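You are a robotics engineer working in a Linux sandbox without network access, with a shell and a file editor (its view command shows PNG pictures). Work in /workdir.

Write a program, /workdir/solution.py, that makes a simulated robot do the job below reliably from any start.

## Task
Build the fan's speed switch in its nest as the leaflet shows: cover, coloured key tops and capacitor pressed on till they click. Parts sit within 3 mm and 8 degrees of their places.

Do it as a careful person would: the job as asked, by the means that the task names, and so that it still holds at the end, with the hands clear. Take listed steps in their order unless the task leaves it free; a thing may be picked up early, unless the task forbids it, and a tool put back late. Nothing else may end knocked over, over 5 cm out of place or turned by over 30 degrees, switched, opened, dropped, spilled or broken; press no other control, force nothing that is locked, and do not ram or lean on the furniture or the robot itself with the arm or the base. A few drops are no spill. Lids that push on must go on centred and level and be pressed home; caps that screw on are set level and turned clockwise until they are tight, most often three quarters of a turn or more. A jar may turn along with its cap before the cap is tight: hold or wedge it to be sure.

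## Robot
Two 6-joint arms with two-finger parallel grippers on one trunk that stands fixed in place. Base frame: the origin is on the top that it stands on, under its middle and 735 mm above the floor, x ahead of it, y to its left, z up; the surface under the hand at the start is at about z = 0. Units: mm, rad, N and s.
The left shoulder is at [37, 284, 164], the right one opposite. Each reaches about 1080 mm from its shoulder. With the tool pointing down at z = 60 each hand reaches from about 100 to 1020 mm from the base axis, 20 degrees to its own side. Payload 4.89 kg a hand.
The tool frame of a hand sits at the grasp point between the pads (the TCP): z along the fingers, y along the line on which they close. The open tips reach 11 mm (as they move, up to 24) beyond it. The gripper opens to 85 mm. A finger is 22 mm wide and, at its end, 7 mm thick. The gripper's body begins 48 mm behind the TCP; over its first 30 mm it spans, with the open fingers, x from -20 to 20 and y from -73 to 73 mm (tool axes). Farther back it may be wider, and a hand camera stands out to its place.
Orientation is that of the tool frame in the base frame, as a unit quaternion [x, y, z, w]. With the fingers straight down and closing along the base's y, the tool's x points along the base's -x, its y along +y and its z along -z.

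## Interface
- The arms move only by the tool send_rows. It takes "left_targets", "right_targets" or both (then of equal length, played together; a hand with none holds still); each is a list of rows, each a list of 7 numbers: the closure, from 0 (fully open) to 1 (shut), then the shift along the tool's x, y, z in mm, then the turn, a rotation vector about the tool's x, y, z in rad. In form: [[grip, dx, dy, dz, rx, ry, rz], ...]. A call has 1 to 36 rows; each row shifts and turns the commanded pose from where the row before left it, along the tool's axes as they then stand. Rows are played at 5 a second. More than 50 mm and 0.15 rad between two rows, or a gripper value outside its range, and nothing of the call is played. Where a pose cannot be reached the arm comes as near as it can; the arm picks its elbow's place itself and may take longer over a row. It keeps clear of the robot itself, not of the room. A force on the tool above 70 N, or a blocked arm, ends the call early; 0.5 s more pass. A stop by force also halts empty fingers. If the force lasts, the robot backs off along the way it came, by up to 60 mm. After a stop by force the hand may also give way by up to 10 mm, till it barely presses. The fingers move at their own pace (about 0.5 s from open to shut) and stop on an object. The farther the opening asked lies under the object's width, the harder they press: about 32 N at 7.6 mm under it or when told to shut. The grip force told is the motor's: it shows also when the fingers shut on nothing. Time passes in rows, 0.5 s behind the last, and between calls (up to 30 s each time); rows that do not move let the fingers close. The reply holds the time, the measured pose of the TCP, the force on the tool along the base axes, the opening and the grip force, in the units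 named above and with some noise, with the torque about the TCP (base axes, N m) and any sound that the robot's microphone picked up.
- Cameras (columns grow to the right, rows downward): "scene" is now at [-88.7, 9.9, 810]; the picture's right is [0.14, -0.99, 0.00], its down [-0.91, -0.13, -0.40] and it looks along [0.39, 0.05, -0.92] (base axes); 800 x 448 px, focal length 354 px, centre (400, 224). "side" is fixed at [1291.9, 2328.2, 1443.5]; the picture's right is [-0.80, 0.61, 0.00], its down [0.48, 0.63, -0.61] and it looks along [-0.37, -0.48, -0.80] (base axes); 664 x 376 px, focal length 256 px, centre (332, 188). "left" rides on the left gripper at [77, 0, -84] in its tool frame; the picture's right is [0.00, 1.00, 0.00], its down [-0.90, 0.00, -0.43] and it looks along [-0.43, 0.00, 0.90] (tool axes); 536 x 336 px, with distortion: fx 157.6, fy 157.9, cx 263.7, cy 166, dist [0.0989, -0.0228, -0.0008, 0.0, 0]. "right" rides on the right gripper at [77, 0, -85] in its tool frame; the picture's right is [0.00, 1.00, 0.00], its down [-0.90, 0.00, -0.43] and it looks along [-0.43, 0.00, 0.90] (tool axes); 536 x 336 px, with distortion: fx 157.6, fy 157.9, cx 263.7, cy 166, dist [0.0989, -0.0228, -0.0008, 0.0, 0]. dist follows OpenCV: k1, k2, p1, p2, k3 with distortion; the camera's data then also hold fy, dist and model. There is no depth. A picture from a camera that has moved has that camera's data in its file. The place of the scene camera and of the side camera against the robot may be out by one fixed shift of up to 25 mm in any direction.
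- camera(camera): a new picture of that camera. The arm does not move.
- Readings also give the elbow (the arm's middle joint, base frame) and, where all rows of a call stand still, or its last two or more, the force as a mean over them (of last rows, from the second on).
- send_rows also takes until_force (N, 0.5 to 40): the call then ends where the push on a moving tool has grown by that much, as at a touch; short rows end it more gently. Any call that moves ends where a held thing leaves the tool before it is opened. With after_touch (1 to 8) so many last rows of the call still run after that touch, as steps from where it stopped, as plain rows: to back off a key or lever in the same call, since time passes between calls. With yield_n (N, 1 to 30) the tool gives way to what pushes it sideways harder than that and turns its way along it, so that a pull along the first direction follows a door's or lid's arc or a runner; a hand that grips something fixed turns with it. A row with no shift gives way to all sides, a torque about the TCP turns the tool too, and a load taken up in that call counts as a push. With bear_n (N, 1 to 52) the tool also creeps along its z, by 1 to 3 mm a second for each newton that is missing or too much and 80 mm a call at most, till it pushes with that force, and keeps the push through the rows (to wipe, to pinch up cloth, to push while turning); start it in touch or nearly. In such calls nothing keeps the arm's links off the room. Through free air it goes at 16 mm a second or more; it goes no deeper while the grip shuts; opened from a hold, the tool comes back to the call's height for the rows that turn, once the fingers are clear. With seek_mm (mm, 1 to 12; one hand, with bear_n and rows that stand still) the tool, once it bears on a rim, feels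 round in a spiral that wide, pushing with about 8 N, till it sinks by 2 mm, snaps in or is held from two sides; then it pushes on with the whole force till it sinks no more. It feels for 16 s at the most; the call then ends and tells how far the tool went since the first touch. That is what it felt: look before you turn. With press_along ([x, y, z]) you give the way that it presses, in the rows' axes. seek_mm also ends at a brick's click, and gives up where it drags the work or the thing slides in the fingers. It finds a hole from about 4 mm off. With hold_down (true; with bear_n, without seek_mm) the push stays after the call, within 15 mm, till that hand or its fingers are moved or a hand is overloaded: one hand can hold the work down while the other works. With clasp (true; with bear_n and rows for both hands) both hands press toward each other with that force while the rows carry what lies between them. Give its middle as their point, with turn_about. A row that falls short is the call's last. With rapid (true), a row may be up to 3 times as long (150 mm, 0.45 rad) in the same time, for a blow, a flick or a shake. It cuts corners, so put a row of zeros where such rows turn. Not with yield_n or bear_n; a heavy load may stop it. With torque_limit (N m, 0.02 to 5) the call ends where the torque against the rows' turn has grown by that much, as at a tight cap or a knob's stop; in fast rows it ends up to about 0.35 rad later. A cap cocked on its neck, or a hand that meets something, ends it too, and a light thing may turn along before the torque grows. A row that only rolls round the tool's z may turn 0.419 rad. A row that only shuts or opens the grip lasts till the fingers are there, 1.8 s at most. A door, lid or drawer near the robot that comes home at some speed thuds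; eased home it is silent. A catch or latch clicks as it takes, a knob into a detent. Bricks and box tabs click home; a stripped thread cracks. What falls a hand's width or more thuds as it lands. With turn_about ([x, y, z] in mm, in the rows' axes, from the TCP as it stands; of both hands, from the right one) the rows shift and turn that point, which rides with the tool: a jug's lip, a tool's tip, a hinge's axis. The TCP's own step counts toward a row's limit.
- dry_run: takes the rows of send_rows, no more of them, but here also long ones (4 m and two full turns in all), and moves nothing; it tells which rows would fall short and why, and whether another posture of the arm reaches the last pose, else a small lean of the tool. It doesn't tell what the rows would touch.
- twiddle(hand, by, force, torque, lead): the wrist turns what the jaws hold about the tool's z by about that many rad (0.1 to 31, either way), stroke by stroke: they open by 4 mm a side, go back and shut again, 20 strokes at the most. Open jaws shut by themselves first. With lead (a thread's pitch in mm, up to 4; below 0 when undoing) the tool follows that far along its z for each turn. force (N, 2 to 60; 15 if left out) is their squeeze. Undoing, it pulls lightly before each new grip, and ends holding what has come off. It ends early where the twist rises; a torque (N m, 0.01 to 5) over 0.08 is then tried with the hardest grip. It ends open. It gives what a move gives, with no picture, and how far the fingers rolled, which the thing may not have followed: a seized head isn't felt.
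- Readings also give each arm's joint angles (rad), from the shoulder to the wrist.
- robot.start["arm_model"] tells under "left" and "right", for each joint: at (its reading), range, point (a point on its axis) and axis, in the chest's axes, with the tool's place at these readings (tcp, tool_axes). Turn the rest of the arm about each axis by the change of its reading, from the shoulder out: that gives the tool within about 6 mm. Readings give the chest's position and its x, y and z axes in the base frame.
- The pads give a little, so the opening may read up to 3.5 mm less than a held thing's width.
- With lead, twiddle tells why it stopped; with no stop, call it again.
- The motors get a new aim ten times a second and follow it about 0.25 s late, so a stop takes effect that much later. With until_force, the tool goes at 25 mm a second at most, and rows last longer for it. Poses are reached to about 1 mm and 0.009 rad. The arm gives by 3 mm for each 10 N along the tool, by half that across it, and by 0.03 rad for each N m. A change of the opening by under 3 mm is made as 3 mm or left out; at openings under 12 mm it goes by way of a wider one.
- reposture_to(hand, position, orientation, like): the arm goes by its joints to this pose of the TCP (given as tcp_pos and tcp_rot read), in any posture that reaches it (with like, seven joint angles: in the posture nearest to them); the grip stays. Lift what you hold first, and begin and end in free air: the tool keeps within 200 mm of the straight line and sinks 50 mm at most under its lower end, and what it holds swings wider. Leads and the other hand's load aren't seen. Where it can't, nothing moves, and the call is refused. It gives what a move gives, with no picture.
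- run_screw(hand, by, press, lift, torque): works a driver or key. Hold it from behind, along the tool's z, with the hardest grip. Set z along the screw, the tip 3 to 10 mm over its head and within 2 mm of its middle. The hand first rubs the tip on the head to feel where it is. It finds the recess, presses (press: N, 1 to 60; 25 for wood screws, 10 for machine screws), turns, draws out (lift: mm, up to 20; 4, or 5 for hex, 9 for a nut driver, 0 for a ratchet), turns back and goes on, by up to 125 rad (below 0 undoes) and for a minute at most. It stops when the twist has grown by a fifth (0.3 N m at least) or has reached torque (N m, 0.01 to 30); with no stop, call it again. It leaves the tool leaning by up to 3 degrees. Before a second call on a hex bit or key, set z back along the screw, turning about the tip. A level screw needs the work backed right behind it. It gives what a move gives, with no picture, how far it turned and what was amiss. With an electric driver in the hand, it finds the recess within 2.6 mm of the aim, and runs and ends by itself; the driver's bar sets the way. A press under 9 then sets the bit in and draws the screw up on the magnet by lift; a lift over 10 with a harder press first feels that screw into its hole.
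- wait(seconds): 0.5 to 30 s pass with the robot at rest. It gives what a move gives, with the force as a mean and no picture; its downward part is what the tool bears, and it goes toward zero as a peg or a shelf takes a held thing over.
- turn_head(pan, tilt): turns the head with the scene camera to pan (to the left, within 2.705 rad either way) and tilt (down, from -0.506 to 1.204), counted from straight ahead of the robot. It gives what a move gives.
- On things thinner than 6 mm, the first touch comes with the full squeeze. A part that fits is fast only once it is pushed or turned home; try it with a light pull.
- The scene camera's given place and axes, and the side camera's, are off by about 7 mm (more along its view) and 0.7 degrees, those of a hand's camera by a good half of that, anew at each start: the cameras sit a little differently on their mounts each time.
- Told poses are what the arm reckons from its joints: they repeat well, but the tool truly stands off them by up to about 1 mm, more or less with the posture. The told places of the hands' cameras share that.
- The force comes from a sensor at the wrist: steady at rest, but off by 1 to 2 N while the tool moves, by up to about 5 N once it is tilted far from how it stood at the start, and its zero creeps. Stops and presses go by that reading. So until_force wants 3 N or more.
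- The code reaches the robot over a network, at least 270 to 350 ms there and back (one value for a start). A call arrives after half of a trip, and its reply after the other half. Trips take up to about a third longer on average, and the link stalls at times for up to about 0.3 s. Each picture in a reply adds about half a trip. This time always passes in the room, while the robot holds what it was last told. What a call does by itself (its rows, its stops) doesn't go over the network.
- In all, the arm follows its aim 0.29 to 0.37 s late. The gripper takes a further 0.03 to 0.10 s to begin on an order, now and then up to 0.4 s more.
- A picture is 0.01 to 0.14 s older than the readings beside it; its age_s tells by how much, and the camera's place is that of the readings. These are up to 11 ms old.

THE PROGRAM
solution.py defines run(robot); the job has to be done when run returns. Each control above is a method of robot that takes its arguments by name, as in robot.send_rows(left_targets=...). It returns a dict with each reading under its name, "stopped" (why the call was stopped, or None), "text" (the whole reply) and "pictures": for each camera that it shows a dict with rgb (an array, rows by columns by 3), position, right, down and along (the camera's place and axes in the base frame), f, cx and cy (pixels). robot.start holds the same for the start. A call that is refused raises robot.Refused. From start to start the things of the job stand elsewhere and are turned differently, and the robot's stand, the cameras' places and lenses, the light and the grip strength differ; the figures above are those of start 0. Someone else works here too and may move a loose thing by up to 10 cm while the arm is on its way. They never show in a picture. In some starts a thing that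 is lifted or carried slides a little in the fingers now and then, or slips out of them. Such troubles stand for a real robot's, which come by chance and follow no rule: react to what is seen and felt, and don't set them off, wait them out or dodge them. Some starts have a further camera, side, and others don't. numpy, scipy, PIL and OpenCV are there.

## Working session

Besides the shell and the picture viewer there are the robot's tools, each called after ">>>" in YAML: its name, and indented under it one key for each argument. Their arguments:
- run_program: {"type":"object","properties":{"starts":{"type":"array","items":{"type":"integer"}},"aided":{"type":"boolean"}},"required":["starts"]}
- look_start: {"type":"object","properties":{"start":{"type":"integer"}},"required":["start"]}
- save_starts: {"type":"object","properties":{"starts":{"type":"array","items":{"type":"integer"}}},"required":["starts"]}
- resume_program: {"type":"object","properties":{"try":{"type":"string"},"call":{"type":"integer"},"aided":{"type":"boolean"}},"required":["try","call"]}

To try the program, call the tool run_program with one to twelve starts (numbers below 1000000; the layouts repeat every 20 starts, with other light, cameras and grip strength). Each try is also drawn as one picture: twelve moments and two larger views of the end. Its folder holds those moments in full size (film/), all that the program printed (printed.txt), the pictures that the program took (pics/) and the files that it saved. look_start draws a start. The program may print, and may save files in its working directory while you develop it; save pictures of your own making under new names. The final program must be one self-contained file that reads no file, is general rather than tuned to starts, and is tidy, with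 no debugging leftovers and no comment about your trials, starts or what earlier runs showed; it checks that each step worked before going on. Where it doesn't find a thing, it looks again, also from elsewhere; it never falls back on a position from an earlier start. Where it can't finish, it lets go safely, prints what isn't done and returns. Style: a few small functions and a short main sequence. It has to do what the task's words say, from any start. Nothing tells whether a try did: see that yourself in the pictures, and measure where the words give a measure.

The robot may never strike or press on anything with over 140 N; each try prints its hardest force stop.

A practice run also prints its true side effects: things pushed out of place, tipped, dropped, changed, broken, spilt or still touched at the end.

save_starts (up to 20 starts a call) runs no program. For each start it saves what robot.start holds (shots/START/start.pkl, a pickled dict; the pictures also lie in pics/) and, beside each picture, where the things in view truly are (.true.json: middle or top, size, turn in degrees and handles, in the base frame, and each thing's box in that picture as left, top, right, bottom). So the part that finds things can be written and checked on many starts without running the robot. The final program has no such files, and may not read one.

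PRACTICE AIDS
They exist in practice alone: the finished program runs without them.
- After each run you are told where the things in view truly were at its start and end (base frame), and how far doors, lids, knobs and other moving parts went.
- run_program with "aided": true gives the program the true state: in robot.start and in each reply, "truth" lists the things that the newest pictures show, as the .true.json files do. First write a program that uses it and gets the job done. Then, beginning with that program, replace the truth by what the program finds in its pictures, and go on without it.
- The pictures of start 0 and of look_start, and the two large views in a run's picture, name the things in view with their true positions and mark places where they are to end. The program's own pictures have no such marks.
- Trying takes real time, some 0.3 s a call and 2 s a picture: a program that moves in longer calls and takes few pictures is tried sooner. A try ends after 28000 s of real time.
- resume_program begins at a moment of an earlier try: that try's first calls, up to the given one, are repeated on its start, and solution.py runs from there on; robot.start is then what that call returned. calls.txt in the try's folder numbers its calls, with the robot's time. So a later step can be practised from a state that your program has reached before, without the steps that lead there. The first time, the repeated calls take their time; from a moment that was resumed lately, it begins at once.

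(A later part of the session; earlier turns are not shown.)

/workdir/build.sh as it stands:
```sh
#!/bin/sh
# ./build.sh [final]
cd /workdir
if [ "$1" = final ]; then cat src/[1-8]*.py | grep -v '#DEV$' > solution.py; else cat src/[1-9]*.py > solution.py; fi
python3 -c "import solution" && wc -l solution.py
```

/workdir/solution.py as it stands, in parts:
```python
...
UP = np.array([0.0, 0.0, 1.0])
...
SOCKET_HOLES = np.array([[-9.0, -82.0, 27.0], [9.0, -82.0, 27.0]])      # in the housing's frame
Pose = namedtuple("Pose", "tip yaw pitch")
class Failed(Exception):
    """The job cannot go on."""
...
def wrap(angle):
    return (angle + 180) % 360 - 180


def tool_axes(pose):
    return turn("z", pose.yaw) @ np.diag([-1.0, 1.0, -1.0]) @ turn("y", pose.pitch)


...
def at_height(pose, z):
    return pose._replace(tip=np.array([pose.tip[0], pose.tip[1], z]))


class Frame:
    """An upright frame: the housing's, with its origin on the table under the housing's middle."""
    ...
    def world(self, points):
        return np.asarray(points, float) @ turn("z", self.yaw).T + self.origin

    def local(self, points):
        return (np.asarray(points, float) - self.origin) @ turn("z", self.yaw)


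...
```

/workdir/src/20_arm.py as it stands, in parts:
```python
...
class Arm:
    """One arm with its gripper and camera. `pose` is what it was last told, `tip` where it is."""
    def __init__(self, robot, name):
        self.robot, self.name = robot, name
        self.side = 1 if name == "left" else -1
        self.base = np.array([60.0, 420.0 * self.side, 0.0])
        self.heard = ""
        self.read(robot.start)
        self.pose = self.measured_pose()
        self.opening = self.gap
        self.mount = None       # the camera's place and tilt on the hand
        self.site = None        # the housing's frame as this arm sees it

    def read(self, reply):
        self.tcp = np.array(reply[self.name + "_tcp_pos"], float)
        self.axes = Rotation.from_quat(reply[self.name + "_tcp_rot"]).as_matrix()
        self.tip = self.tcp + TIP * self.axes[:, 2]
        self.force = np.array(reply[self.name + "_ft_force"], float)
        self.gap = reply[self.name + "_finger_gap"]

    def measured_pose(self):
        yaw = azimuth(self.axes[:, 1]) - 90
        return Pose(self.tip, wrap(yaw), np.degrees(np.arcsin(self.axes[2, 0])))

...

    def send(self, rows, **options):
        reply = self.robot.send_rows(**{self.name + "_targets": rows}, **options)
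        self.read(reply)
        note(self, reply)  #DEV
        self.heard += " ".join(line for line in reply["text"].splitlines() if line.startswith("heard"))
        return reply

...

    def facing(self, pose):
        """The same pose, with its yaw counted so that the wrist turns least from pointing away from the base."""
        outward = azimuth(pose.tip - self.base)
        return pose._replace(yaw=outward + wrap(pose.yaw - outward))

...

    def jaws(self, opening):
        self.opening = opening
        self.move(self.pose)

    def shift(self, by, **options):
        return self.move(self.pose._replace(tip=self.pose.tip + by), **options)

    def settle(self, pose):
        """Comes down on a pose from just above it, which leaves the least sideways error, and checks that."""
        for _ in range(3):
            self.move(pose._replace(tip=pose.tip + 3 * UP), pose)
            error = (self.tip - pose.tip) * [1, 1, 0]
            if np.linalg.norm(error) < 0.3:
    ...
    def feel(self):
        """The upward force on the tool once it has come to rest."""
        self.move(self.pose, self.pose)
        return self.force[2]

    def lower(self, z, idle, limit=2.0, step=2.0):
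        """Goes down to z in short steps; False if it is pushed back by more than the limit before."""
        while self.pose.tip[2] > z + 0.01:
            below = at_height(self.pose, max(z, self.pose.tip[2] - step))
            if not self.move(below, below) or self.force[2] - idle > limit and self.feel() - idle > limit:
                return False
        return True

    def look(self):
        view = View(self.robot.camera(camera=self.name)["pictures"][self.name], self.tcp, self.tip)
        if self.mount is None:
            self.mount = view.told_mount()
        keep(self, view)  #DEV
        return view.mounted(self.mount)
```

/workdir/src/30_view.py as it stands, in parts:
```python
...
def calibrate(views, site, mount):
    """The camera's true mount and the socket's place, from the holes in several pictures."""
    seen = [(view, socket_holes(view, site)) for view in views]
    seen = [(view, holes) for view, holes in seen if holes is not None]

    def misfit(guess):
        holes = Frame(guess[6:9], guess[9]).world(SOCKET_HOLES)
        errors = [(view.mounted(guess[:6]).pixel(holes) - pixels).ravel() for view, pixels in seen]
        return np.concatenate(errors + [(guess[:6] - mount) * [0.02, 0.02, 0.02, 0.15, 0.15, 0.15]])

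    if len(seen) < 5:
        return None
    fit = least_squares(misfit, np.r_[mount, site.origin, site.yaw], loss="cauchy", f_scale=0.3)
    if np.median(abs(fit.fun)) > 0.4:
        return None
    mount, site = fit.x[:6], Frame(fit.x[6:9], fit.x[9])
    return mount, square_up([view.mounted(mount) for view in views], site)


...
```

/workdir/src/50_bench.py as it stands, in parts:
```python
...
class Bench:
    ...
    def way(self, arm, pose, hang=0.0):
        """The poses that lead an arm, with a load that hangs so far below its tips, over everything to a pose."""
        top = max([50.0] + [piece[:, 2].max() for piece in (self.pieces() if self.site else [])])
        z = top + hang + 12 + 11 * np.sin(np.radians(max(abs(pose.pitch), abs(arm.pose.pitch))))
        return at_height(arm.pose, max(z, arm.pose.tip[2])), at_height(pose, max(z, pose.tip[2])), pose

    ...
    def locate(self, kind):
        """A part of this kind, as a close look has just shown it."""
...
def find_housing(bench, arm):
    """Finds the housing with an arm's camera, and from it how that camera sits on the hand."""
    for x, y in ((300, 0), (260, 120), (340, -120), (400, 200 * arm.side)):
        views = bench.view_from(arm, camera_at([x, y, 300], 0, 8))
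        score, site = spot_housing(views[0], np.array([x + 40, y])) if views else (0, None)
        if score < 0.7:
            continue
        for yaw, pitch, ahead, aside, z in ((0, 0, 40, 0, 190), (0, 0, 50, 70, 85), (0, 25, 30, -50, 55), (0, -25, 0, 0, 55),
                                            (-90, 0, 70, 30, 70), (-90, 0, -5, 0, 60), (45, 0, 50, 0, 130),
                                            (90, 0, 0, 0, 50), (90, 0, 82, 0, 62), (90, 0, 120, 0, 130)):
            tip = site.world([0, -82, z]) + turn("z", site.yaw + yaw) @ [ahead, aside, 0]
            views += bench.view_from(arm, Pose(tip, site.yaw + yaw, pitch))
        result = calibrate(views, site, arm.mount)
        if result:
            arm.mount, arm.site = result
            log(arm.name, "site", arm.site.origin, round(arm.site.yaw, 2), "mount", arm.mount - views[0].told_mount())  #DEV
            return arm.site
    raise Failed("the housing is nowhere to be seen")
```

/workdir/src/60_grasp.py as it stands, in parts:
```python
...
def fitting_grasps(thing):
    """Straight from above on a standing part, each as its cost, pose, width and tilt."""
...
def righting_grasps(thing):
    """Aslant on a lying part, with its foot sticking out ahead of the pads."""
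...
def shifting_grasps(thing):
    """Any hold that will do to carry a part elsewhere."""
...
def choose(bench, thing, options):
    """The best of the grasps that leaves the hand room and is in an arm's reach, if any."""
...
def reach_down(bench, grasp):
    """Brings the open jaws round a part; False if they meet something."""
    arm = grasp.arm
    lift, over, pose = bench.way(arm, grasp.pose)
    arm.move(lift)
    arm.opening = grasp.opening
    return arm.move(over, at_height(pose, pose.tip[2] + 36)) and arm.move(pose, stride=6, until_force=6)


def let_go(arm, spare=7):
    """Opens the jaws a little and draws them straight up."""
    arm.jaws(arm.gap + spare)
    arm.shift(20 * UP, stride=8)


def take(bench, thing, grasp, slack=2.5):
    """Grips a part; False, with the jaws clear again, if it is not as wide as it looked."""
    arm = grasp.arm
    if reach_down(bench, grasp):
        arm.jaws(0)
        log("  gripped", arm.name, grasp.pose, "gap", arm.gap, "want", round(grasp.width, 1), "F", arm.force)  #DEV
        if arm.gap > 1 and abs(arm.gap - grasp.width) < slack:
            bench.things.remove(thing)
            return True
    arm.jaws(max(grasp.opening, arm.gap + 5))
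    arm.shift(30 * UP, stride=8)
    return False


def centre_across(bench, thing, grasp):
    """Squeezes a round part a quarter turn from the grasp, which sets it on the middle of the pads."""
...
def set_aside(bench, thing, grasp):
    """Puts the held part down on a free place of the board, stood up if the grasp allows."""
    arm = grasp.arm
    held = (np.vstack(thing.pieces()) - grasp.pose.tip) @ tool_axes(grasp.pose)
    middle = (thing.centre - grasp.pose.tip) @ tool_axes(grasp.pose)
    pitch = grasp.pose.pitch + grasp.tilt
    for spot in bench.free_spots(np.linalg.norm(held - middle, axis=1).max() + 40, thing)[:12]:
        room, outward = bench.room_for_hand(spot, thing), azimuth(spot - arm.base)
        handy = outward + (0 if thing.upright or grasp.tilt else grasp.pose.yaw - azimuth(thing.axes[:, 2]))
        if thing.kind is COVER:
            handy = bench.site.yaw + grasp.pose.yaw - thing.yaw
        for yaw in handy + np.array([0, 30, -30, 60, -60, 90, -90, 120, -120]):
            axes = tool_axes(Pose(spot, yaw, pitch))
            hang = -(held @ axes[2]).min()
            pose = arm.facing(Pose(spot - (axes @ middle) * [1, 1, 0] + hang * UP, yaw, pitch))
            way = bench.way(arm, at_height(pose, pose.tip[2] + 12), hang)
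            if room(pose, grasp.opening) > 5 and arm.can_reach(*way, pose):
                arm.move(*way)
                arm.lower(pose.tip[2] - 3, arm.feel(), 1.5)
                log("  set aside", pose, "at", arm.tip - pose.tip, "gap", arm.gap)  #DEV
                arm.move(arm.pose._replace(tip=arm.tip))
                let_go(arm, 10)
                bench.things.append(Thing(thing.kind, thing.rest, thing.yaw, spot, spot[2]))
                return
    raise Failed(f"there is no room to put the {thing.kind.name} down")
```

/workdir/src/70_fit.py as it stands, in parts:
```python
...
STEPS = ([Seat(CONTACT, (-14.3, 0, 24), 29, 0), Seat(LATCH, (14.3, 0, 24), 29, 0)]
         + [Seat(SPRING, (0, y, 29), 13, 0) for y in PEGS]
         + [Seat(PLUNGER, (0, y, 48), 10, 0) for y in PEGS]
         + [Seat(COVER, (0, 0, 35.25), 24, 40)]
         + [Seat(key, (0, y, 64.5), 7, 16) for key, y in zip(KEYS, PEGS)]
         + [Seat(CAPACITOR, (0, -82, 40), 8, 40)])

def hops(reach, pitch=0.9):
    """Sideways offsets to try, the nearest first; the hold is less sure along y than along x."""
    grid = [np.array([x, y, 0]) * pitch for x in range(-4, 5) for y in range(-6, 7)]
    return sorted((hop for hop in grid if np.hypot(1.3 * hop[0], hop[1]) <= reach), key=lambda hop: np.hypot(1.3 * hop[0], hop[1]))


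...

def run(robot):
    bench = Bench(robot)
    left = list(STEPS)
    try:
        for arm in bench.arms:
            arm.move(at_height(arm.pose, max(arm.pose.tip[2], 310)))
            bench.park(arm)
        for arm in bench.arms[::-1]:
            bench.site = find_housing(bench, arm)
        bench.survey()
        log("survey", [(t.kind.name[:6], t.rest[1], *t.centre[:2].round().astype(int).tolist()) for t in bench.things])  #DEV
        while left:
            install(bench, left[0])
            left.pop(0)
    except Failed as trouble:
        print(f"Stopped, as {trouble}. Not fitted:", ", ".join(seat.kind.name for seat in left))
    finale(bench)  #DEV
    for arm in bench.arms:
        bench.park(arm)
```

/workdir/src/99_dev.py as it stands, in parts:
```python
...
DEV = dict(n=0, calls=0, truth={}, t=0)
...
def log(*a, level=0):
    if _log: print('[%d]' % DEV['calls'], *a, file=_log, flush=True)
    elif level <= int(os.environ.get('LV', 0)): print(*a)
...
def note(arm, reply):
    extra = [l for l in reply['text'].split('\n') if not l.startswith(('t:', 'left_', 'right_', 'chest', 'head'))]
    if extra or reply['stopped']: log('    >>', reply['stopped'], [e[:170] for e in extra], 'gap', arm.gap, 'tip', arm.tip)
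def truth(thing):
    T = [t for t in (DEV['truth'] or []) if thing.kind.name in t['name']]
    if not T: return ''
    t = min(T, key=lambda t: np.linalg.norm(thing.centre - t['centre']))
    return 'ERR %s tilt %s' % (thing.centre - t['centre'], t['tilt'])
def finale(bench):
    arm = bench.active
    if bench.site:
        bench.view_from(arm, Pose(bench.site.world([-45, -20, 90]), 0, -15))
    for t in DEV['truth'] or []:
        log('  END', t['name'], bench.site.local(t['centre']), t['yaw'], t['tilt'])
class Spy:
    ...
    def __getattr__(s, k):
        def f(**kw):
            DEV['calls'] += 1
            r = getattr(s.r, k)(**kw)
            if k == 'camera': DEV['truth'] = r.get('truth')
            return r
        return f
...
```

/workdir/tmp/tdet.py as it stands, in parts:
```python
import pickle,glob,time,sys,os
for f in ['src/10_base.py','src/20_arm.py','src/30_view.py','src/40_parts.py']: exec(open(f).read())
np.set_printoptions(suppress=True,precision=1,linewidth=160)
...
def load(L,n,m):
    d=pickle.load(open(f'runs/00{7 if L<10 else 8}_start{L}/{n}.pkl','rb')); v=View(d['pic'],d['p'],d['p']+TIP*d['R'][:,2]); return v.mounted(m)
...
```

```bash
cd /workdir; python3 - <<'E'
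import re
p='src/20_arm.py'; s=open(p).read()
a=s.index('    def send(self'); b=s.index('    def facing(')
s=s[:a]+'''    def play(self, *poses, stride=40.0, **options):
        """Goes through the poses; False if the arm was stopped on the way."""
        rows = self.rows(poses, stride)
        for first in range(0, len(rows), 36):
            reply = self.robot.send_rows(**{self.name + "_targets": rows[first:first + 36]}, **options)
            self.read(reply)
            note(self, reply)  #DEV
            if reply["stopped"]:
                pose = self.measured_pose()
                turned = pose._replace(yaw=self.pose.yaw + wrap(pose.yaw - self.pose.yaw))
                self.pose = turned if poses[-1][1:] != self.pose[1:] else self.pose._replace(tip=self.tip)
                return False
        self.pose = poses[-1]
        return True

    def move(self, *poses, **options):
        """The same in free air, where the readings show how far the arm's aim has crept."""
        arrived = self.play(*poses, **options)
        self.pose = self.pose._replace(tip=0.4 * self.pose.tip + 0.6 * self.tip)
        return arrived

'''+s[b:]
a=s.index('    def jaws('); b=s.index('    def look(')
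s=s[:a]+'''    def jaws(self, opening):
        self.opening = opening
        self.play(self.pose)

    def rise(self, by):
        self.move(at_height(self.pose, self.pose.tip[2] + by), stride=8)

    def touch(self, pose, stride=1.0, force=3.0):
        """Creeps toward a pose till the tool meets something; True if it does."""
        return not self.play(pose, stride=stride, until_force=force)

'''+s[b:]
s=s.replace('''        self.heard = ""
''','')
s=s.replace('''        self.gap = reply[self.name + "_finger_gap"]
''','''        self.torque = np.array(reply[self.name + "_wrist_torque"], float)
        self.gap = reply[self.name + "_finger_gap"]
        self.clicked = any(line.startswith("heard") and "snap" in line for line in reply.get("text", "").splitlines())
''')
open(p,'w').write(s)

p='src/30_view.py'; s=open(p).read()
s=s.replace('''"""The camera's true mount and the socket's place, from the holes in several pictures."""''','''"""The camera's true mount and the socket's place at its known height, from the holes in several pictures."""''')
s=s.replace('''        holes = Frame(guess[6:9], guess[9]).world(SOCKET_HOLES)
''','''        holes = Frame([*guess[6:8], site.origin[2]], guess[8]).world(SOCKET_HOLES)
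''')
s=s.replace("np.r_[mount, site.origin, site.yaw]","np.r_[mount, site.origin[:2], site.yaw]")
s=s.replace("Frame(fit.x[6:9], fit.x[9])","Frame([*fit.x[6:8], site.origin[2]], fit.x[8])")
open(p,'w').write(s)

p='src/50_bench.py'; s=open(p).read()
s=s.replace('''        if score < 0.7:
            continue
''','''        if score < 0.7:
            continue
        socket = Pose(site.world(SOCKET_HOLES.mean(0)), site.yaw, 0)
        arm.move(*bench.way(arm, at_height(socket, 55)))
        if not arm.touch(at_height(socket, 10), stride=2.5):
            continue
        site.origin[2] = arm.tip[2] - socket.tip[2]
''')
open(p,'w').write(s)

p='src/60_grasp.py'; s=open(p).read()
s=s.replace('''    lift, over, pose = bench.way(arm, grasp.pose)
    arm.move(lift)
    arm.opening = grasp.opening
    return arm.move(over, at_height(pose, pose.tip[2] + 36)) and arm.move(pose, stride=6, until_force=6)
''','''    lift, over, pose = bench.way(arm, grasp.pose)
    if lift.tip[2] > arm.pose.tip[2] + 5:
        arm.move(lift)
    arm.opening = grasp.opening
    return arm.move(over, at_height(pose, pose.tip[2] + 36)) and not arm.touch(pose, stride=6, force=6)
''')
s=s.replace("    arm.shift(20 * UP, stride=8)\n","    arm.rise(20)\n").replace("    arm.shift(30 * UP, stride=8)\n","    arm.rise(30)\n")
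s=s.replace('''            bench.things.remove(thing)
            return True
    arm.jaws(max(grasp.opening, arm.gap + 5))
    arm.rise(30)
    return False
''','''            bench.things.remove(thing)
            return grasp._replace(pose=grasp.pose._replace(tip=arm.tip))
    arm.jaws(max(grasp.opening, arm.gap + 5))
    arm.rise(30)
    return None
''')
s=s.replace('''"""Grips a part; False, with the jaws clear again, if it is not as wide as it looked."""''','''"""Grips a part and tells how it is held; None, with the jaws clear again, if it is not as wide as it looked."""''')
s=s.replace('''                arm.lower(pose.tip[2] - 3, arm.feel(), 1.5)
''','''                arm.touch(at_height(pose, pose.tip[2] - 2), stride=1.5)
''').replace('''                arm.move(arm.pose._replace(tip=arm.tip))
''','')
open(p,'w').write(s)

p='src/70_fit.py'; s=open(p).read()
a=s.index('def hops('); b=s.index('def run(')
s=s[:a]+'''def hops(lever):
    """Sideways offsets to try, the likeliest first; a long part that is caught by one end has to go the other way."""
    if abs(lever) > 25:
        return [np.array([0, -np.sign(lever) * y, 0]) for y in (1.1, 2.2, 3.3, 4.4, 5.5)] + hops(0)
    grid = [np.array([x, y, 0]) * 0.9 for x in range(-2, 3) for y in range(-3, 4) if 0 < np.hypot(1.3 * x, y) < 3.1]
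    return sorted(grid, key=lambda hop: np.hypot(1.3 * hop[0], hop[1]))


def push_at(arm, pose, idle):
    """Hops over to a pose that may lie a little too low; the push that it meets, and how far along y that acts."""
    arm.move(at_height(arm.pose, pose.tip[2] + 4), at_height(pose, pose.tip[2] + 4))
    arm.play(pose, pose, pose)
    force, torque = arm.force - idle[0], arm.torque - idle[1]
    log("    probe", arm.tip, "F", force, "T", torque * 100, level=1)  #DEV
    return force[2], 1000 * torque[0] / max(force[2], 1)


def feel_in(arm, goal, slack=3.5):
    """Lowers the held part to its goal, hopping round each edge that it meets; False if it finds no way."""
    idle, aim = (arm.force, arm.torque), goal
    for _ in range(5):
        arm.touch(at_height(aim, goal.tip[2] - 1))
        log("    down", aim.tip[:2] - goal.tip[:2], "left", arm.tip - goal.tip, "F", arm.force - idle[0], level=1)  #DEV
        if arm.tip[2] - goal.tip[2] < slack or arm.gap < 1:
            return arm.gap > 1
        edge = at_height(aim, arm.tip[2] - 1.3)
        push, lever = push_at(arm, edge, idle)
        for hop in hops(lever) if push > 1.5 else []:
            aim = edge._replace(tip=edge.tip + hop)
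            if push_at(arm, aim, idle)[0] < 1.5:
                break
        else:
            if push > 1.5:
                return False
    return False


def press(arm, idle, push):
    """Pushes down, a little more at a time, till something clicks or the push is reached."""
    for _ in range(int(push / 3) + 5):
        arm.play(at_height(arm.pose, arm.pose.tip[2] - 1.5))
        log("    press", arm.tip, arm.force - [0, 0, idle], arm.clicked, level=1)  #DEV
        if arm.clicked or arm.force[2] - idle > push:
            break
    clicked = arm.clicked
    arm.play(at_height(arm.pose, arm.pose.tip[2] + max(arm.force[2] - idle - 2, 0) / 2.8))
    return clicked or arm.clicked


def put_in(bench, seat, thing, grasp):
    """Carries the held part to its seat and fits it there; False if it is still in the hand or lost."""
    arm, kind, site = grasp.arm, seat.kind, grasp.arm.site
    yaw = site.yaw + 90
    if kind.period and thing.upright:
        yaw = site.yaw + 90 * np.sign(wrap(grasp.pose.yaw - thing.yaw))
    goal = Pose(site.world(seat.centre), yaw, grasp.pose.pitch + grasp.tilt)
    inside = (thing.centre - grasp.pose.tip) @ tool_axes(grasp.pose) * [kind.period > 0, 0, 1]
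    hang = np.vstack(kind.pieces + [mark for mark, _ in kind.marks])[:, 2].min() + tool_axes(goal)[2] @ inside
    goal = goal._replace(tip=goal.tip - tool_axes(goal) @ inside)
    arm.move(*bench.way(arm, at_height(goal, goal.tip[2] + seat.rise + 12), -hang))
    in_hand(arm, kind, inside)  #DEV
    hover = at_height(goal, goal.tip[2] + seat.rise + 3)
    arm.move(hover, stride=4, until_force=4)
    idle = arm.force[2]
    if not feel_in(arm, goal):
        return False
    clicked = seat.push and (arm.clicked or press(arm, idle, seat.push / 2 + 4))
    log("  seated", arm.tip - goal.tip, "click", clicked)  #DEV
    let_go(arm, 6)
    if seat.push and not clicked:
        return press_home(bench, arm, seat)
    return True


def press_home(bench, arm, seat):
    """Presses a part that sits loosely in its seat with the fingertips till it clicks."""
    top = np.vstack(seat.kind.pieces)[:, 2].max()
    pose = Pose(arm.site.world(seat.centre) + (top + 10) * UP, arm.site.yaw + 90, 0)
    lift, over, pose = bench.way(arm, pose, 25)
    arm.move(lift)
    arm.opening = 22 if seat.kind is COVER else 0
    arm.move(over, pose)
    idle = arm.force[2]
    arm.touch(at_height(pose, pose.tip[2] - 12))
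    clicked = arm.clicked or press(arm, idle, seat.push)
    log("  pressed", arm.tip - pose.tip + 10 * UP, clicked)  #DEV
    arm.rise(20)
    return clicked


def install(bench, seat):
    """Fetches a part for a seat, by way of a free place if it lies awkwardly, and fits it."""
    kind = seat.kind
    for _ in range(6):
        thing = bench.locate(kind)
        log(kind.name, thing.rest, thing.centre, round(thing.yaw, 1), "l %.2f" % thing.likeness, truth(thing))  #DEV
        x, y = HOLDERS.get(kind.name, (1e3, 1e3))
        if thing.upright and np.linalg.norm((bench.site.local(thing.centre)[:2] - (x, y)) * (4, 1)) < 20:
            thing.centre[:2], thing.yaw = bench.active.site.world([x, y, 0])[:2], bench.active.site.yaw
        grasp = choose(bench, thing, righting_grasps(thing) if kind is CAPACITOR else fitting_grasps(thing))
        if grasp:
            if not kind.period:
                centre_across(bench, thing, grasp)
            grasp = take(bench, thing, grasp)
            if not grasp:
                continue
            if put_in(bench, seat, thing, grasp):
                bench.built += [piece + seat.centre for piece in kind.pieces]
                bench.wanted.remove(kind)
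                return
            if grasp.arm.gap > 1:
                set_aside(bench, thing, grasp._replace(tilt=0) if kind is CAPACITOR else grasp)
            continue
        grasp = (kind is not CAPACITOR and choose(bench, thing, righting_grasps(thing))) or choose(bench, thing, shifting_grasps(thing))
        if not grasp:
            raise Failed(f"the {kind.name} is out of reach")
        grasp = take(bench, thing, grasp, 99)
        if grasp:
            set_aside(bench, thing, grasp)
    raise Failed(f"the {kind.name} does not go in")


'''+s[b:]
open(p,'w').write(s)

p='src/99_dev.py'; s=open(p).read()
s=s.replace("if not l.startswith(('t:', 'left_', 'right_', 'chest', 'head'))]","if not l.startswith(('t:', 'left_', 'right_', 'chest', 'head', 'heard: snap')) and 'joints allow' not in l and 'as much as was asked' not in l]")
s=s.replace("if extra or reply['stopped']: log('    >>', reply['stopped'],","if extra: log('    >>',")
s=s.replace("def finale(bench):",'''def in_hand(arm, kind, inside):
    arm.look()
    T = [t for t in (DEV['truth'] or []) if kind.name in t['name']]
    if T:
        t = min(T, key=lambda t: np.linalg.norm(arm.tip - t['centre']))
        log('  in hand v%d' % DEV['n'], 'off', np.array(t['centre']) - arm.tip - arm.axes @ inside, 'yaw', t['yaw'], 'tilt', t['tilt'], 'gap', arm.gap)
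def finale(bench):''')
s=s.replace("            DEV['calls'] += 1\n","            DEV['calls'] += 1\n            if DEV['calls'] == DEV.get('cap', 1100): raise Failed('cap')\n")
s=s.replace("r = getattr(s.r, k)(**kw)\n","r = getattr(s.r, k)(**kw)\n            DEV['t'] = r.get('t', DEV['t'])\n")
s=s.replace("print('[%d]' % DEV['calls'],","print('[%d %ds]' % (DEV['calls'], DEV['t']),")
open(p,'w').write(s)
E
cat > lg <<'E'
#!/bin/sh
# ./lg runs/xxx : the log, with probes collapsed
grep -v "seed\|  view" $1/log.txt | cut -c1-${W:-170} | awk -v K=${K:-2} '/probe|press /{n++; if(n<=K) print; last=$0; next} {if(n>K) print "   ...(" n ") " last; n=0; print}'
E
chmod +x lg; ./build.sh; cat >> solution.py <<'E'
STEPS[:] = STEPS[-1:]
DEV['cap'] = 200
E
python3 -c "
import pickle
T=pickle.load(open('tmp/truth.pkl','rb'))
for k in sorted(T):
    for t in T[k]:
        if 'capac' in t['name']: print(k,t['centre'],t['yaw'],t['tilt'],end=' | ')
"
```

```text
1052 solution.py
0 [392.0, 305.0, 20.0] 9.0 90 | 1 [410.0, 433.0, 20.0] 95.0 90 | 2 [408.0, 320.0, 20.0] -127.0 90 | 3 [324.0, 392.0, 20.0] -36.0 90 | 4 [348.0, 408.0, 20.0] 92.0 90 | 5 [298.0, 295.0, 20.0] -49.0 90 | 6 [400.0, 241.0, 20.0] -27.0 90 | 7 [425.0, 303.0, 20.0] -28.0 90 | 8 [515.0, 272.0, 20.0] 12.0 90 | 9 [418.0, 349.0, 20.0] 8.0 90 | 10 [334.0, 350.0, 20.0] 151.0 90 | 11 [326.0, 336.0, 20.0] -150.0 90 | 12 [505.0, 200.0, 20.0] -40.0 90 | 13 [448.0, 361.0, 20.0] 180.0 90 | 14 [338.0, 301.0, 20.0] -163.0 90 | 15 [381.0, 377.0, 17.0] 90.0 91 | 16 [321.0, 235.0, 20.0] 35.0 90 | 17 [317.0, 343.0, 20.0] 70.0 90 | 18 [496.0, 273.0, 20.0] 71.0 90 | 19 [271.0, 355.0, 20.0] 13.0 90 | 
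```

>>> run_program:
  starts: [16,12,7]
  aided: true

```text
start 16: the program ran to its end; ended at 335 s after 204 calls; force stops 0; side effects: ks capacitor is still touched; picture: runs/017_start16/film.png
truly, at the start (base frame, mm): latch bar middle [430.0, 240.0, 19.0], turned -90.0 degrees; contact strip middle [375.0, 240.0, 19.0], turned -90.0 degrees; key plunger middle [307.0, -119.0, 29.0], turned 167.0 degrees; red key top middle [375.0, -120.0, 19.0], turned 35.0 degrees; white key top middle [460.0, 86.0, 19.0], turned 102.0 degrees; yellow key top middle [356.0, -253.0, 19.0], turned 73.0 degrees; green key top middle [354.0, -305.0, 19.0], turned -150.0 degrees; switch cover middle [455.0, -251.0, 25.0], turned -162.0 degrees; run capacitor middle [321.0, 235.0, 20.0], turned 35.0 degrees; speed switch leaflet middle [636.0, 41.0, 133.0], turned -90.0 degrees; switch housing middle [360.0, 30.0, 29.0], turned -90.0 degrees; speed switch board middle [360.0, 50.0, 11.0], turned -90.0 degrees
truly, at the end (base frame, mm): latch bar middle [430.0, 240.0, 19.0], turned -90.0 degrees; contact strip middle [375.0, 240.0, 19.0], turned -90.0 degrees; key plunger middle [294.0, -164.0, 29.0], turned -37.0 degrees; key plunger middle [307.0, -119.0, 29.0], turned 167.0 degrees; key spring middle [297.0, -25.0, 24.0], turned 0.0 degrees; key plunger middle [223.0, -157.0, 29.0], turned -58.0 degrees; key plunger middle [271.0, -232.0, 29.0], turned 11.0 degrees; red key top middle [375.0, -120.0, 19.0], turned 35.0 degrees; white key top middle [460.0, 86.0, 19.0], turned 102.0 degrees; yellow key top middle [356.0, -253.0, 19.0], turned 73.0 degrees; green key top middle [354.0, -305.0, 19.0], turned -150.0 degrees; switch cover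 middle [455.0, -251.0, 25.0], turned -162.0 degrees; run capacitor middle [403.0, 400.0, 248.0], turned 180.0 degrees; speed switch board middle [360.0, 50.0, 11.0], turned -90.0 degrees
Stopped, as cap. Not fitted: capacitor
real 996 s

start 12: the program ran to its end; ended at 418 s after 204 calls; force stops 0; side effects: ks capacitor is still touched; picture: runs/017_start12/film.png
truly, at the start (base frame, mm): latch bar middle [430.0, 140.0, 19.0], turned -90.0 degrees; contact strip middle [375.0, 140.0, 19.0], turned -90.0 degrees; key plunger middle [286.0, -412.0, 29.0], turned -154.0 degrees; key plunger middle [202.0, -233.0, 29.0], turned 47.0 degrees; red key top middle [496.0, -200.0, 19.0], turned 76.0 degrees; white key top middle [445.0, -151.0, 19.0], turned 52.0 degrees; yellow key top middle [483.0, -284.0, 19.0], turned 3.0 degrees; green key top middle [363.0, -295.0, 19.0], turned 21.0 degrees; switch cover middle [448.0, -387.0, 25.0], turned -131.0 degrees; run capacitor middle [505.0, 200.0, 20.0], turned -40.0 degrees; speed switch leaflet middle [634.0, -69.0, 133.0], turned -90.0 degrees; switch housing middle [360.0, -70.0, 29.0], turned -90.0 degrees; speed switch board middle [360.0, -50.0, 11.0], turned -90.0 degrees
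truly, at the end (base frame, mm): latch bar middle [430.0, 140.0, 19.0], turned -90.0 degrees; contact strip middle [375.0, 140.0, 19.0], turned -90.0 degrees; key plunger middle [286.0, -412.0, 29.0], turned -154.0 degrees; key plunger middle [202.0, -233.0, 29.0], turned 47.0 degrees; key plunger middle [280.0, -198.0, 29.0], turned 42.0 degrees; key plunger middle [201.0, -382.0, 29.0], turned 106.0 degrees; red key top middle [496.0, -200.0, 19.0], turned 76.0 degrees; white key top middle [445.0, -151.0, 19.0], turned 52.0 degrees; yellow key top middle [483.0, -284.0, 19.0], turned 3.0 degrees; green key top middle [363.0, -295.0, 19.0], turned 21.0 degrees; switch cover middle [448.0, -387.0, 25.0], turned -131.0 degrees; run capacitor middle [401.0, -398.0, 260.0], turned 89.0 degrees; switch housing middle [360.0, -70.0, 29.0], turned -90.0 degrees; speed switch board middle [360.0, -50.0, 11.0], turned -90.0 degrees; speed switch leaflet middle [634.0, -69.0, 133.0], turned -90.0 degrees
Stopped, as cap. Not fitted: capacitor
real 1022 s

start 7: the program ran to its end; ended at 367 s after 205 calls; force stops 0; side effects: none; picture: runs/017_start7/film.png
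truly, at the start (base frame, mm): latch bar middle [430.0, 140.0, 19.0], turned -90.0 degrees; contact strip middle [375.0, 140.0, 19.0], turned -90.0 degrees; key plunger middle [281.0, -317.0, 29.0], turned 112.0 degrees; key plunger middle [224.0, -244.0, 29.0], turned -82.0 degrees; key plunger middle [298.0, -387.0, 29.0], turned -15.0 degrees; key plunger middle [227.0, -419.0, 29.0], turned 160.0 degrees; red key top middle [414.0, -268.0, 19.0], turned 155.0 degrees; white key top middle [464.0, -120.0, 19.0], turned -50.0 degrees; yellow key top middle [345.0, -300.0, 19.0], turned -90.0 degrees; green key top middle [486.0, -279.0, 19.0], turned 163.0 degrees; switch cover middle [464.0, -370.0, 25.0], turned 38.0 degrees; run capacitor middle [425.0, 303.0, 20.0], turned -28.0 degrees; speed switch leaflet middle [632.0, -51.0, 133.0], turned -90.0 degrees; speed switch board middle [360.0, -50.0, 11.0], turned -90.0 degrees; switch housing middle [360.0, -70.0, 29.0], turned -90.0 degrees
truly, at the end (base frame, mm): latch bar middle [430.0, 140.0, 19.0], turned -90.0 degrees; contact strip middle [375.0, 140.0, 19.0], turned -90.0 degrees; key plunger middle [281.0, -317.0, 29.0], turned 112.0 degrees; key plunger middle [224.0, -244.0, 29.0], turned -82.0 degrees; key plunger middle [298.0, -387.0, 29.0], turned -15.0 degrees; key plunger middle [227.0, -419.0, 29.0], turned 160.0 degrees; red key top middle [414.0, -268.0, 19.0], turned 155.0 degrees; white key top middle [464.0, -120.0, 19.0], turned -50.0 degrees; yellow key top middle [345.0, -300.0, 19.0], turned -90.0 degrees; green key top middle [486.0, -279.0, 19.0], turned 163.0 degrees; switch cover middle [464.0, -370.0, 25.0], turned 38.0 degrees; run capacitor middle [262.0, -47.0,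 20.0], turned -114.0 degrees; switch housing middle [360.0, -70.0, 29.0], turned -90.0 degrees; speed switch board middle [360.0, -50.0, 11.0], turned -90.0 degrees
Stopped, as cap. Not fitted: capacitor
real 881 s
```

```bash
cd /workdir; for s in 16 12 7; do echo == $s; K=5 ./lg runs/017_start$s | head -32; done
```

```text
== 16
[40 51s] right site [360.5  50.3   0.1] 0.09 mount [ 2.2 -0.4 -4.1 -0.4  0.1  0.4]
[77 103s] left site [360.2  50.3  -0.8] -0.05 mount [ 2.8 -2.   2.9  0.   0.4 -0.3]
[108 139s] survey [('cover', 0, 455, -251), ('yellow', 0, 357, -253), ('red ke', 0, 375, -120), ('green ', 0, 355, -305), ('contac', 0, 375, 240), ('plunge', 0, 223, -156
[115 178s] capacitor ('x', 90) [317.1 232.4  19.2] 305.9 l 0.95 ERR [-3.9 -2.6 -0.8] tilt 90
[120 191s]   gripped left Pose(tip=array([320.7, 235. ,  22.2]), yaw=np.float64(-144.12711200496062), pitch=60) gap 36.0 want 36.0 F [-2.5  1.1 -0.1]
[122 199s]   in hand v35 off [ 0.4 -0.5 -4.5] yaw -90.0 tilt 1 gap 36.0
[124 202s]     down [0. 0.] left [ 0.5 -0.1  8.5] F [0.3 0.2 0.2]
[126 205s]     probe [360.5 -34.7  43.4] F [ 0.  -1.2  2.5] T [8. 4. 6.]
[128 208s]     probe [360.  -35.4  43.1] F [-0.7  1.3  3.1] T [14.  0.  2.]
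[130 211s]     probe [360.3 -35.9  43.1] F [-0.5  3.1  3.4] T [12. -3.  2.]
[132 214s]     probe [360.  -38.   44.5] F [-0.2 -0.6  5.1] T [8. 6. 2.]
[134 217s]     probe [360.6 -39.   44.5] F [-1.   0.9  7. ] T [19.  7.  2.]
   ...(28) [180 282s]     probe [360.3 -31.8  44.2] F [-0.8  0.8  6.1] T [9. 6. 2.]
[183 293s]   set aside Pose(tip=array([262.7,  53.7,  22. ]), yaw=np.float64(-121.56224028592325), pitch=60) at [-0.2  0.4  1.2] gap 36.0
[192 303s] capacitor ('x', 90) [260.2  50.   19.2] 328.9 l 0.94 ERR [-1.8 -4.  -0.8] tilt 90
[197 317s]   gripped left Pose(tip=array([262.5,  53.8,  22.2]), yaw=np.float64(-121.12469391330049), pitch=60) gap 36.0 want 36.0 F [-1.9  1.1 -1.2]
[199 325s]   in hand v38 off [ 0.  -0.6 -5. ] yaw -90.0 tilt 0 gap 36.0
[203 329s]   END latch bar [ 69.7 189.8  19.8] -90.0 0
[203 329s]   END contact strip [ 14.7 189.7  19.8] -90.0 0
[203 329s]   END key plunger [ -66.  -214.3   29.8] -37.0 0
[203 329s]   END key plunger [ -53.  -169.3   29.8] 167.0 0
[203 329s]   END key spring [-63.1 -75.3  24.8] 0.0 0
[203 329s]   END key plunger [-137.  -207.4   29.8] -58.0 0
[203 329s]   END key plunger [ -88.9 -282.4   29.8] 11.0 0
[203 329s]   END red key top [  15.  -170.3   19.8] 35.0 0
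[203 329s]   END yellow key top [  -3.9 -303.3   19.8] 73.0 0
[203 329s]   END green key top [  -5.9 -355.3   19.8] -150.0 0
[203 329s]   END switch cover [  95.1 -301.2   25.8] -162.0 0
[203 329s]   END run capacitor [-42.2 -19.3  88.8] 180.0 15
[203 329s]   END switch housing [ -0.2 -21.3  29.8] -90.0 0
[203 329s]   END speed switch board [-0.2 -0.3 11.8] -90.0 0
[203 329s]   END speed switch leaflet [275.8  -9.1 133.8] -90.0 0
== 12
[40 56s] right site [359.8 -49.9  -0.6] 0.05 mount [ 4.4 -0.1  3.2 -0.1  0.3 -0. ]
[77 111s] left site [359.3 -50.3  -0.4] 0.22 mount [ 2.1  1.  -5.7  0.1  0.  -0.1]
[108 151s] survey [('cover', 0, 448, -387), ('yellow', 0, 483, -284), ('red ke', 0, 496, -200), ('green ', 0, 363, -295), ('contac', 0, 375, 134), ('plunge', 0, 199, -385
[115 191s] capacitor ('x', 90) [506.7 200.6  19.6] 125.5 l 0.92 ERR [ 1.7  0.6 -0.4] tilt 90
[119 220s]   gripped left Pose(tip=array([506.7, 200.6,  13.1]), yaw=np.float64(125.51731033999322), pitch=0) gap 34.0 want 26.0 F [ 0.4 -0.1  1.1]
[122 228s]   set aside Pose(tip=array([259.1, -50.2,  13. ]), yaw=np.float64(22.948938045713945), pitch=0) at [ 0.1 -0.1 -0.2] gap 34.0
[131 242s] capacitor ('x', 90) [261.  -54.   19.4] 23.7 l 0.94 ERR [ 2.  -4.  -0.6] tilt 90
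[135 257s]   gripped right Pose(tip=array([261. , -54. ,  12.9]), yaw=np.float64(23.681960070924127), pitch=0) gap 29.6 want 26.0 F [ 0.3 -0.2  1.6]
[138 265s]   set aside Pose(tip=array([258.9, -50.7,  13.5]), yaw=np.float64(151.64945072179694), pitch=0) at [ 0.1  0.2 -0.1] gap 29.6
[147 277s] capacitor ('x', 90) [261.1 -44.6  19.4] 152.5 l 0.94 ERR [ 1.1  3.4 -0.6] tilt 90
[151 300s]   gripped right Pose(tip=array([261.1, -44.6,  12.9]), yaw=np.float64(152.46768148983296), pitch=0) gap 29.6 want 26.0 F [-0.1 -0.3  0.9]
[154 305s]   set aside Pose(tip=array([259.4, -50.7,  13.3]), yaw=np.float64(151.64945072179688), pitch=0) at [-0.4 -0.3 -0.2] gap 29.6
[163 317s] capacitor ('x', 90) [263.2 -44.9  19.4] 152.9 l 0.94 ERR [ 1.2  3.1 -0.6] tilt 90
[167 335s]   gripped right Pose(tip=array([263.2, -44.9,  12.9]), yaw=np.float64(152.90622838501793), pitch=0) gap 30.0 want 26.0 F [-0.9 -1.8  3.2]
[170 340s]   set aside Pose(tip=array([258.9, -50.7,  14.2]), yaw=np.float64(151.64945072179688), pitch=0) at [-0.3  0.3 -0.2] gap 30.0
[179 352s] capacitor ('x', 90) [261.7 -44.9  19.4] 153.1 l 0.94 ERR [ 1.7  4.1 -0.6] tilt 90
[183 371s]   gripped right Pose(tip=array([261.7, -44.9,  12.9]), yaw=np.float64(153.07334603338558), pitch=0) gap 29.6 want 26.0 F [-0.4 -1.5  1.7]
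[186 377s]   set aside Pose(tip=array([258.8, -50.8,  13.3]), yaw=np.float64(151.64945072179694), pitch=0) at [-0.7  0.7 -0.1] gap 29.6
[195 388s] capacitor ('x', 90) [261.3 -45.2  19.4] 151.5 l 0.94 ERR [ 1.3  3.8 -0.6] tilt 90
[199 406s]   gripped right Pose(tip=array([261.3, -45.2,  12.9]), yaw=np.float64(151.51161319900427), pitch=0) gap 29.6 want 26.0 F [-0.2 -1.3  0.3]
[203 412s]   END latch bar [ 71.4 190.   19.4] -90.0 0
[203 412s]   END contact strip [ 16.4 190.2  19.4] -90.0 0
[203 412s]   END key plunger [ -74.7 -361.4   29.4] -154.0 0
[203 412s]   END key plunger [-158.  -182.1   29.4] 47.0 0
[203 412s]   END key spring [-82.4 221.6  24.4] -139.0 0
[203 412s]   END key plunger [ -79.9 -147.4   29.4] 42.0 0
[203 412s]   END key spring [-67.6 172.5  24.4] -50.0 0
[203 412s]   END red key top [ 136.1 -150.2   19.4] 76.0 0
[203 412s]   END white key top [  85.3 -101.    19.4] 52.0 0
[203 412s]   END yellow key top [ 122.8 -234.2   19.4] 3.0 0
[203 412s]   END green key top [   2.8 -244.7   19.4] 21.0 0
[203 412s]   END switch cover [  87.4 -337.1   25.4] -131.0 0
== 7
[40 53s] right site [360.  -50.1  -0.7] -0.13 mount [ 3.4 -0.5 -6.3 -0.1  0.3  0.4]
[77 104s] left site [359.8 -50.   -0.8] 0.09 mount [-4.7 -0.6 -7.1  0.3 -0.2 -0.2]
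[108 141s] survey [('cover', 0, 464, -371), ('yellow', 0, 345, -299), ('red ke', 0, 414, -268), ('green ', 0, 486, -279), ('contac', 0, 375, 140), ('spring', 0, 189, 248)
[121 186s] capacitor ('x', 90) [422.7 303.9  19.2] 238.2 l 0.95 ERR [-2.3  0.9 -0.8] tilt 90
[125 203s]   gripped left Pose(tip=array([422.7, 303.9,  12.7]), yaw=np.float64(-121.75957725335941), pitch=0) gap 34.1 want 26.0 F [0.7 0.2 1.3]
[128 212s]   set aside Pose(tip=array([259.9, -50.4,  12. ]), yaw=np.float64(23.027644565989547), pitch=0) at [-0.2  0.2  0.1] gap 34.1
[137 226s] capacitor ('x', 90) [262.1 -54.8  19.3] 23.6 l 0.95 ERR [ 2.1 -4.8 -0.7] tilt 90
[149 247s] capacitor ('x', 90) [262.8 -57.2  19.3] 24.0 l 0.96 ERR [ 1.8 -4.2 -0.7] tilt 90
[153 261s]   gripped right Pose(tip=array([262.8, -57.2,  12.8]), yaw=np.float64(24.0350666626386), pitch=0) gap 29.5 want 26.0 F [-0.3  0.3  2.8]
[156 269s]   set aside Pose(tip=array([259.8, -50.4,  13. ]), yaw=np.float64(151.61856488479566), pitch=0) at [-0.1 -0.2  0.2] gap 29.5
[165 280s] capacitor ('x', 90) [262.3 -45.5  19.3] 151.7 l 0.95 ERR [ 1.3  3.5 -0.7] tilt 90
[169 296s]   gripped right Pose(tip=array([262.3, -45.5,  12.8]), yaw=np.float64(151.67391252493258), pitch=0) gap 29.5 want 26.0 F [0.2 0.1 1. ]
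[172 301s]   set aside Pose(tip=array([260.1, -50. ,  13. ]), yaw=np.float64(151.61856488479566), pitch=0) at [0.1 0.6 0.4] gap 29.5
[181 312s] capacitor ('x', 90) [262.9 -44.   19.3] 151.8 l 0.95 ERR [ 0.9  3.  -0.7] tilt 90
[185 326s]   gripped right Pose(tip=array([262.9, -44. ,  12.8]), yaw=np.float64(-28.208491411823132), pitch=0) gap 29.5 want 26.0 F [ 0.4 -0.2  1. ]
[188 331s]   set aside Pose(tip=array([260.7, -49.8,  13.2]), yaw=np.float64(-28.38143511520437), pitch=0) at [ 0.4 -0.3  0.2] gap 29.5
[197 342s] capacitor ('x', 90) [263.3 -44.2  19.3] 152.1 l 0.96 ERR [ 1.3  2.8 -0.7] tilt 90
[204 361s]   END latch bar [ 70.5 189.9  19.8] -90.0 0
[204 361s]   END contact strip [ 15.5 189.9  19.8] -90.0 0
[204 361s]   END key plunger [ -79.3 -266.9   29.8] 112.0 0
[204 361s]   END key plunger [-136.1 -193.8   29.8] -82.0 0
[204 361s]   END key spring [-116.5  215.2   24.8] -95.0 0
[204 361s]   END key plunger [ -62.4 -336.9   29.8] -15.0 0
[204 361s]   END key plunger [-133.4 -368.8   29.8] 160.0 0
[204 361s]   END red key top [  53.8 -218.1   19.8] 155.0 0
[204 361s]   END white key top [104.1 -70.2  19.8] -50.0 0
[204 361s]   END yellow key top [ -15.2 -250.    19.8] -90.0 0
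[204 361s]   END green key top [ 125.8 -229.2   19.8] 163.0 0
[204 361s]   END switch cover [ 103.6 -320.2   25.8] 38.0 0
[204 361s]   END run capacitor [-97.8   3.1  20.8] -114.0 90
[204 361s]   END switch housing [  0.1 -20.   29.8] -90.0 0
[204 361s]   END speed switch board [ 0.2 -0.  11.8] -90.0 0
```

```bash
cd /workdir
cat src/10_base.py src/20_arm.py | grep -v '#DEV$' > solution.py; cat >> solution.py <<'E'
np.set_printoptions(suppress=True, precision=2, linewidth=200)
def run(robot):
    a=Arm(robot,'left'); a.opening=0
    f=open('log.txt','w')
    def L(tag): print(tag,'cmd %.1f'%a.pose.tip[2],'tip',a.tip,'F',a.force,'T',a.torque,a.clicked,a.gap,file=f,flush=True)
    L('start')
    for i in range(22):
        a.play(at_height(a.pose,a.pose.tip[2]-1.0));L('down')
        if a.force[2]>27 or a.clicked: break
    a.play(at_height(a.pose,a.tip[2]));L('ease')
    a.jaws(44);L('open')
    a.rise(30)
    r=robot.camera(camera='left')
    print([t for t in r['truth'] if 'capac' in t['name']],file=f)
    P=Pose(np.array([360.2,-31.7,64.]),90,0)
    a.move(at_height(P,90)); a.opening=0; a.move(P)
    a.touch(at_height(P,45));L('top')
    for i in range(14):
        a.play(at_height(a.pose,a.pose.tip[2]-1.5));L('down')
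        if a.force[2]>38 or a.clicked: break
    a.rise(50)
    r=robot.camera(camera='left')
    print([t for t in r['truth'] if 'capac' in t['name']],file=f)
E
```

```text
(no output)
```

>>> resume_program:
  try: "017_start16"
  call: 124
  aided: true

```text
start 16: the program ran to its end; ended at 240 s after 29 calls; force stops 0; side effects: none; picture: runs/018_start16/film.png
truly, at the start (base frame, mm): latch bar middle [430.0, 240.0, 19.0], turned -90.0 degrees; contact strip middle [375.0, 240.0, 19.0], turned -90.0 degrees; key plunger middle [307.0, -119.0, 29.0], turned 167.0 degrees; red key top middle [375.0, -120.0, 19.0], turned 35.0 degrees; white key top middle [460.0, 86.0, 19.0], turned 102.0 degrees; yellow key top middle [356.0, -253.0, 19.0], turned 73.0 degrees; green key top middle [354.0, -305.0, 19.0], turned -150.0 degrees; switch cover middle [455.0, -251.0, 25.0], turned -162.0 degrees; run capacitor middle [321.0, 235.0, 20.0], turned 35.0 degrees; speed switch leaflet middle [636.0, 41.0, 133.0], turned -90.0 degrees; switch housing middle [360.0, 30.0, 29.0], turned -90.0 degrees; speed switch board middle [360.0, 50.0, 11.0], turned -90.0 degrees
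truly, at the end (base frame, mm): contact strip middle [375.0, 240.0, 19.0], turned -90.0 degrees; key plunger middle [294.0, -164.0, 29.0], turned -37.0 degrees; key spring middle [221.0, 302.0, 24.0], turned -5.0 degrees; key plunger middle [307.0, -119.0, 29.0], turned 167.0 degrees; key spring middle [297.0, -25.0, 24.0], turned 0.0 degrees; key plunger middle [223.0, -157.0, 29.0], turned -58.0 degrees; key plunger middle [271.0, -232.0, 29.0], turned 11.0 degrees; red key top middle [375.0, -120.0, 19.0], turned 35.0 degrees; white key top middle [460.0, 86.0, 19.0], turned 102.0 degrees; yellow key top middle [356.0, -253.0, 19.0], turned 73.0 degrees; green key top middle [354.0, -305.0, 19.0], turned -150.0 degrees; switch cover middle [455.0, -251.0, 25.0], turned -162.0 degrees; run capacitor middle [361.0, -33.0, 36.0], turned -90.0 degrees; switch housing middle [361.0, 29.0, 29.0], turned -90.0 degrees; speed switch board middle [360.0, 50.0, 11.0], turned -90.0 degrees; speed switch leaflet middle [636.0, 41.0, 133.0], turned -90.0 degrees
```

```bash
cd /workdir; cut -c1-330 runs/018_start16/log.txt; ls runs/018_start16/pics runs/018_start16/film | head -30
```

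```text
start cmd 43.5 tip [360.64 -34.87  43.49] F [ 0.   0.7 -0.7] T [ 0.07 -0.01  0.03] False 36.0
down cmd 42.5 tip [360.64 -34.97  43.49] F [-0.4  0.9  2.1] T [ 0.05 -0.02  0.01] False 36.0
down cmd 41.5 tip [360.71 -35.03  43.31] F [-0.6  1.2  5. ] T [0.09 0.03 0.02] False 36.0
down cmd 40.5 tip [360.51 -34.98  43.04] F [-0.9  1.3  6.9] T [0.22 0.11 0.07] False 36.0
down cmd 39.5 tip [360.35 -35.01  42.62] F [-0.8  2.   6.6] T [0.15 0.07 0.09] False 36.0
down cmd 38.5 tip [360.39 -34.71  41.32] F [-1.1  2.5  8.2] T [0.18 0.09 0.09] False 36.0
down cmd 37.5 tip [360.49 -34.71  40.92] F [-1.4  2.7  9.7] T [0.23 0.08 0.08] False 36.0
down cmd 36.5 tip [360.59 -34.91  40.92] F [-1.5  2.8 10.5] T [0.25 0.09 0.08] False 36.0
down cmd 35.5 tip [360.63 -34.85  40.46] F [-2.   2.8 12.7] T [0.32 0.07 0.08] False 36.0
down cmd 34.5 tip [360.59 -34.91  36.62] F [-1.3  2.6  7.7] T [0.16 0.02 0.07] True 36.0
ease cmd 36.6 tip [360.59 -34.84  36.65] F [0.2 1.2 0.4] T [-0.03 -0.01  0.04] False 36.0
open cmd 36.6 tip [360.59 -34.84  36.65] F [-0.1  0.7 -0.6] T [-0.05  0.    0.01] False 43.9
[{'name': 'run capacitor', 'centre': [361.0, -33.0, 36.0], 'size': [16.0, 36.0, 34.0], 'yaw': -90.0, 'tilt': 1, 'foot_top_z': [19.0, 53.0]}]
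top cmd 52.7 tip [360.27 -31.4   52.7 ] F [0.2 0.7 0.4] T [-0.04  0.05  0.  ] False 0.0
down cmd 51.2 tip [360.27 -31.4   52.7 ] F [0.1 0.7 2.8] T [0.01 0.08 0.  ] False 0.0
down cmd 49.7 tip [360.67 -31.5   52.5 ] F [0.  1.7 7.3] T [0.01 0.08 0.  ] False 0.0
down cmd 48.2 tip [360.6  -31.57  52.4 ] F [0.5 3.  9.8] T [ 0.1   0.02 -0.01] False 0.0
down cmd 46.7 tip [360.67 -31.53  52.4 ] F [-2.   2.8 12.7] T [0.11 0.08 0.  ] False 0.0
down cmd 45.2 tip [360.77 -31.6   52.3 ] F [-1.2  4.8 17.3] T [ 0.13  0.04 -0.01] False 0.0
down cmd 43.7 tip [360.77 -31.63  52.3 ] F [-3.6  4.5 20.2] T [0.15 0.13 0.  ] False 0.0
down cmd 42.2 tip [360.83 -31.6   52.3 ] F [-1.5  4.1 24.1] T [ 0.13  0.09 -0.01] False 0.0
down cmd 40.7 tip [360.87 -31.8   52.2 ] F [-2.8  6.3 27.1] T [ 0.24  0.12 -0.01] False 0.0
down cmd 39.2 tip [360.9  -31.73  52.2 ] F [-3.1  5.7 31.7] T [0.18 0.09 0.  ] False 0.0
down cmd 37.7 tip [361.07 -31.87  52.1 ] F [-3.6  5.6 34.3] T [ 0.23  0.11 -0.01] False 0.0
down cmd 36.2 tip [361.07 -31.87  52.  ] F [-4.5  6.3 39. ] T [0.26 0.14 0.01] False 0.0
[{'name': 'run capacitor', 'centre': [361.0, -33.0, 36.0], 'size': [16.0, 36.0, 34.0], 'yaw': -90.0, 'tilt': 0, 'foot_top_z': [19.0, 53.0]}]
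runs/018_start16/film:
00_0s.png
01_19s.png
02_31s.png
03_49s.png
04_70s.png
05_82s.png
06_101s.png
07_113s.png
08_135s.png
09_191s.png
10_214s.png
11_240s.png

runs/018_start16/pics:
164_left.json
164_left.png
182_left.json
182_left.png
```

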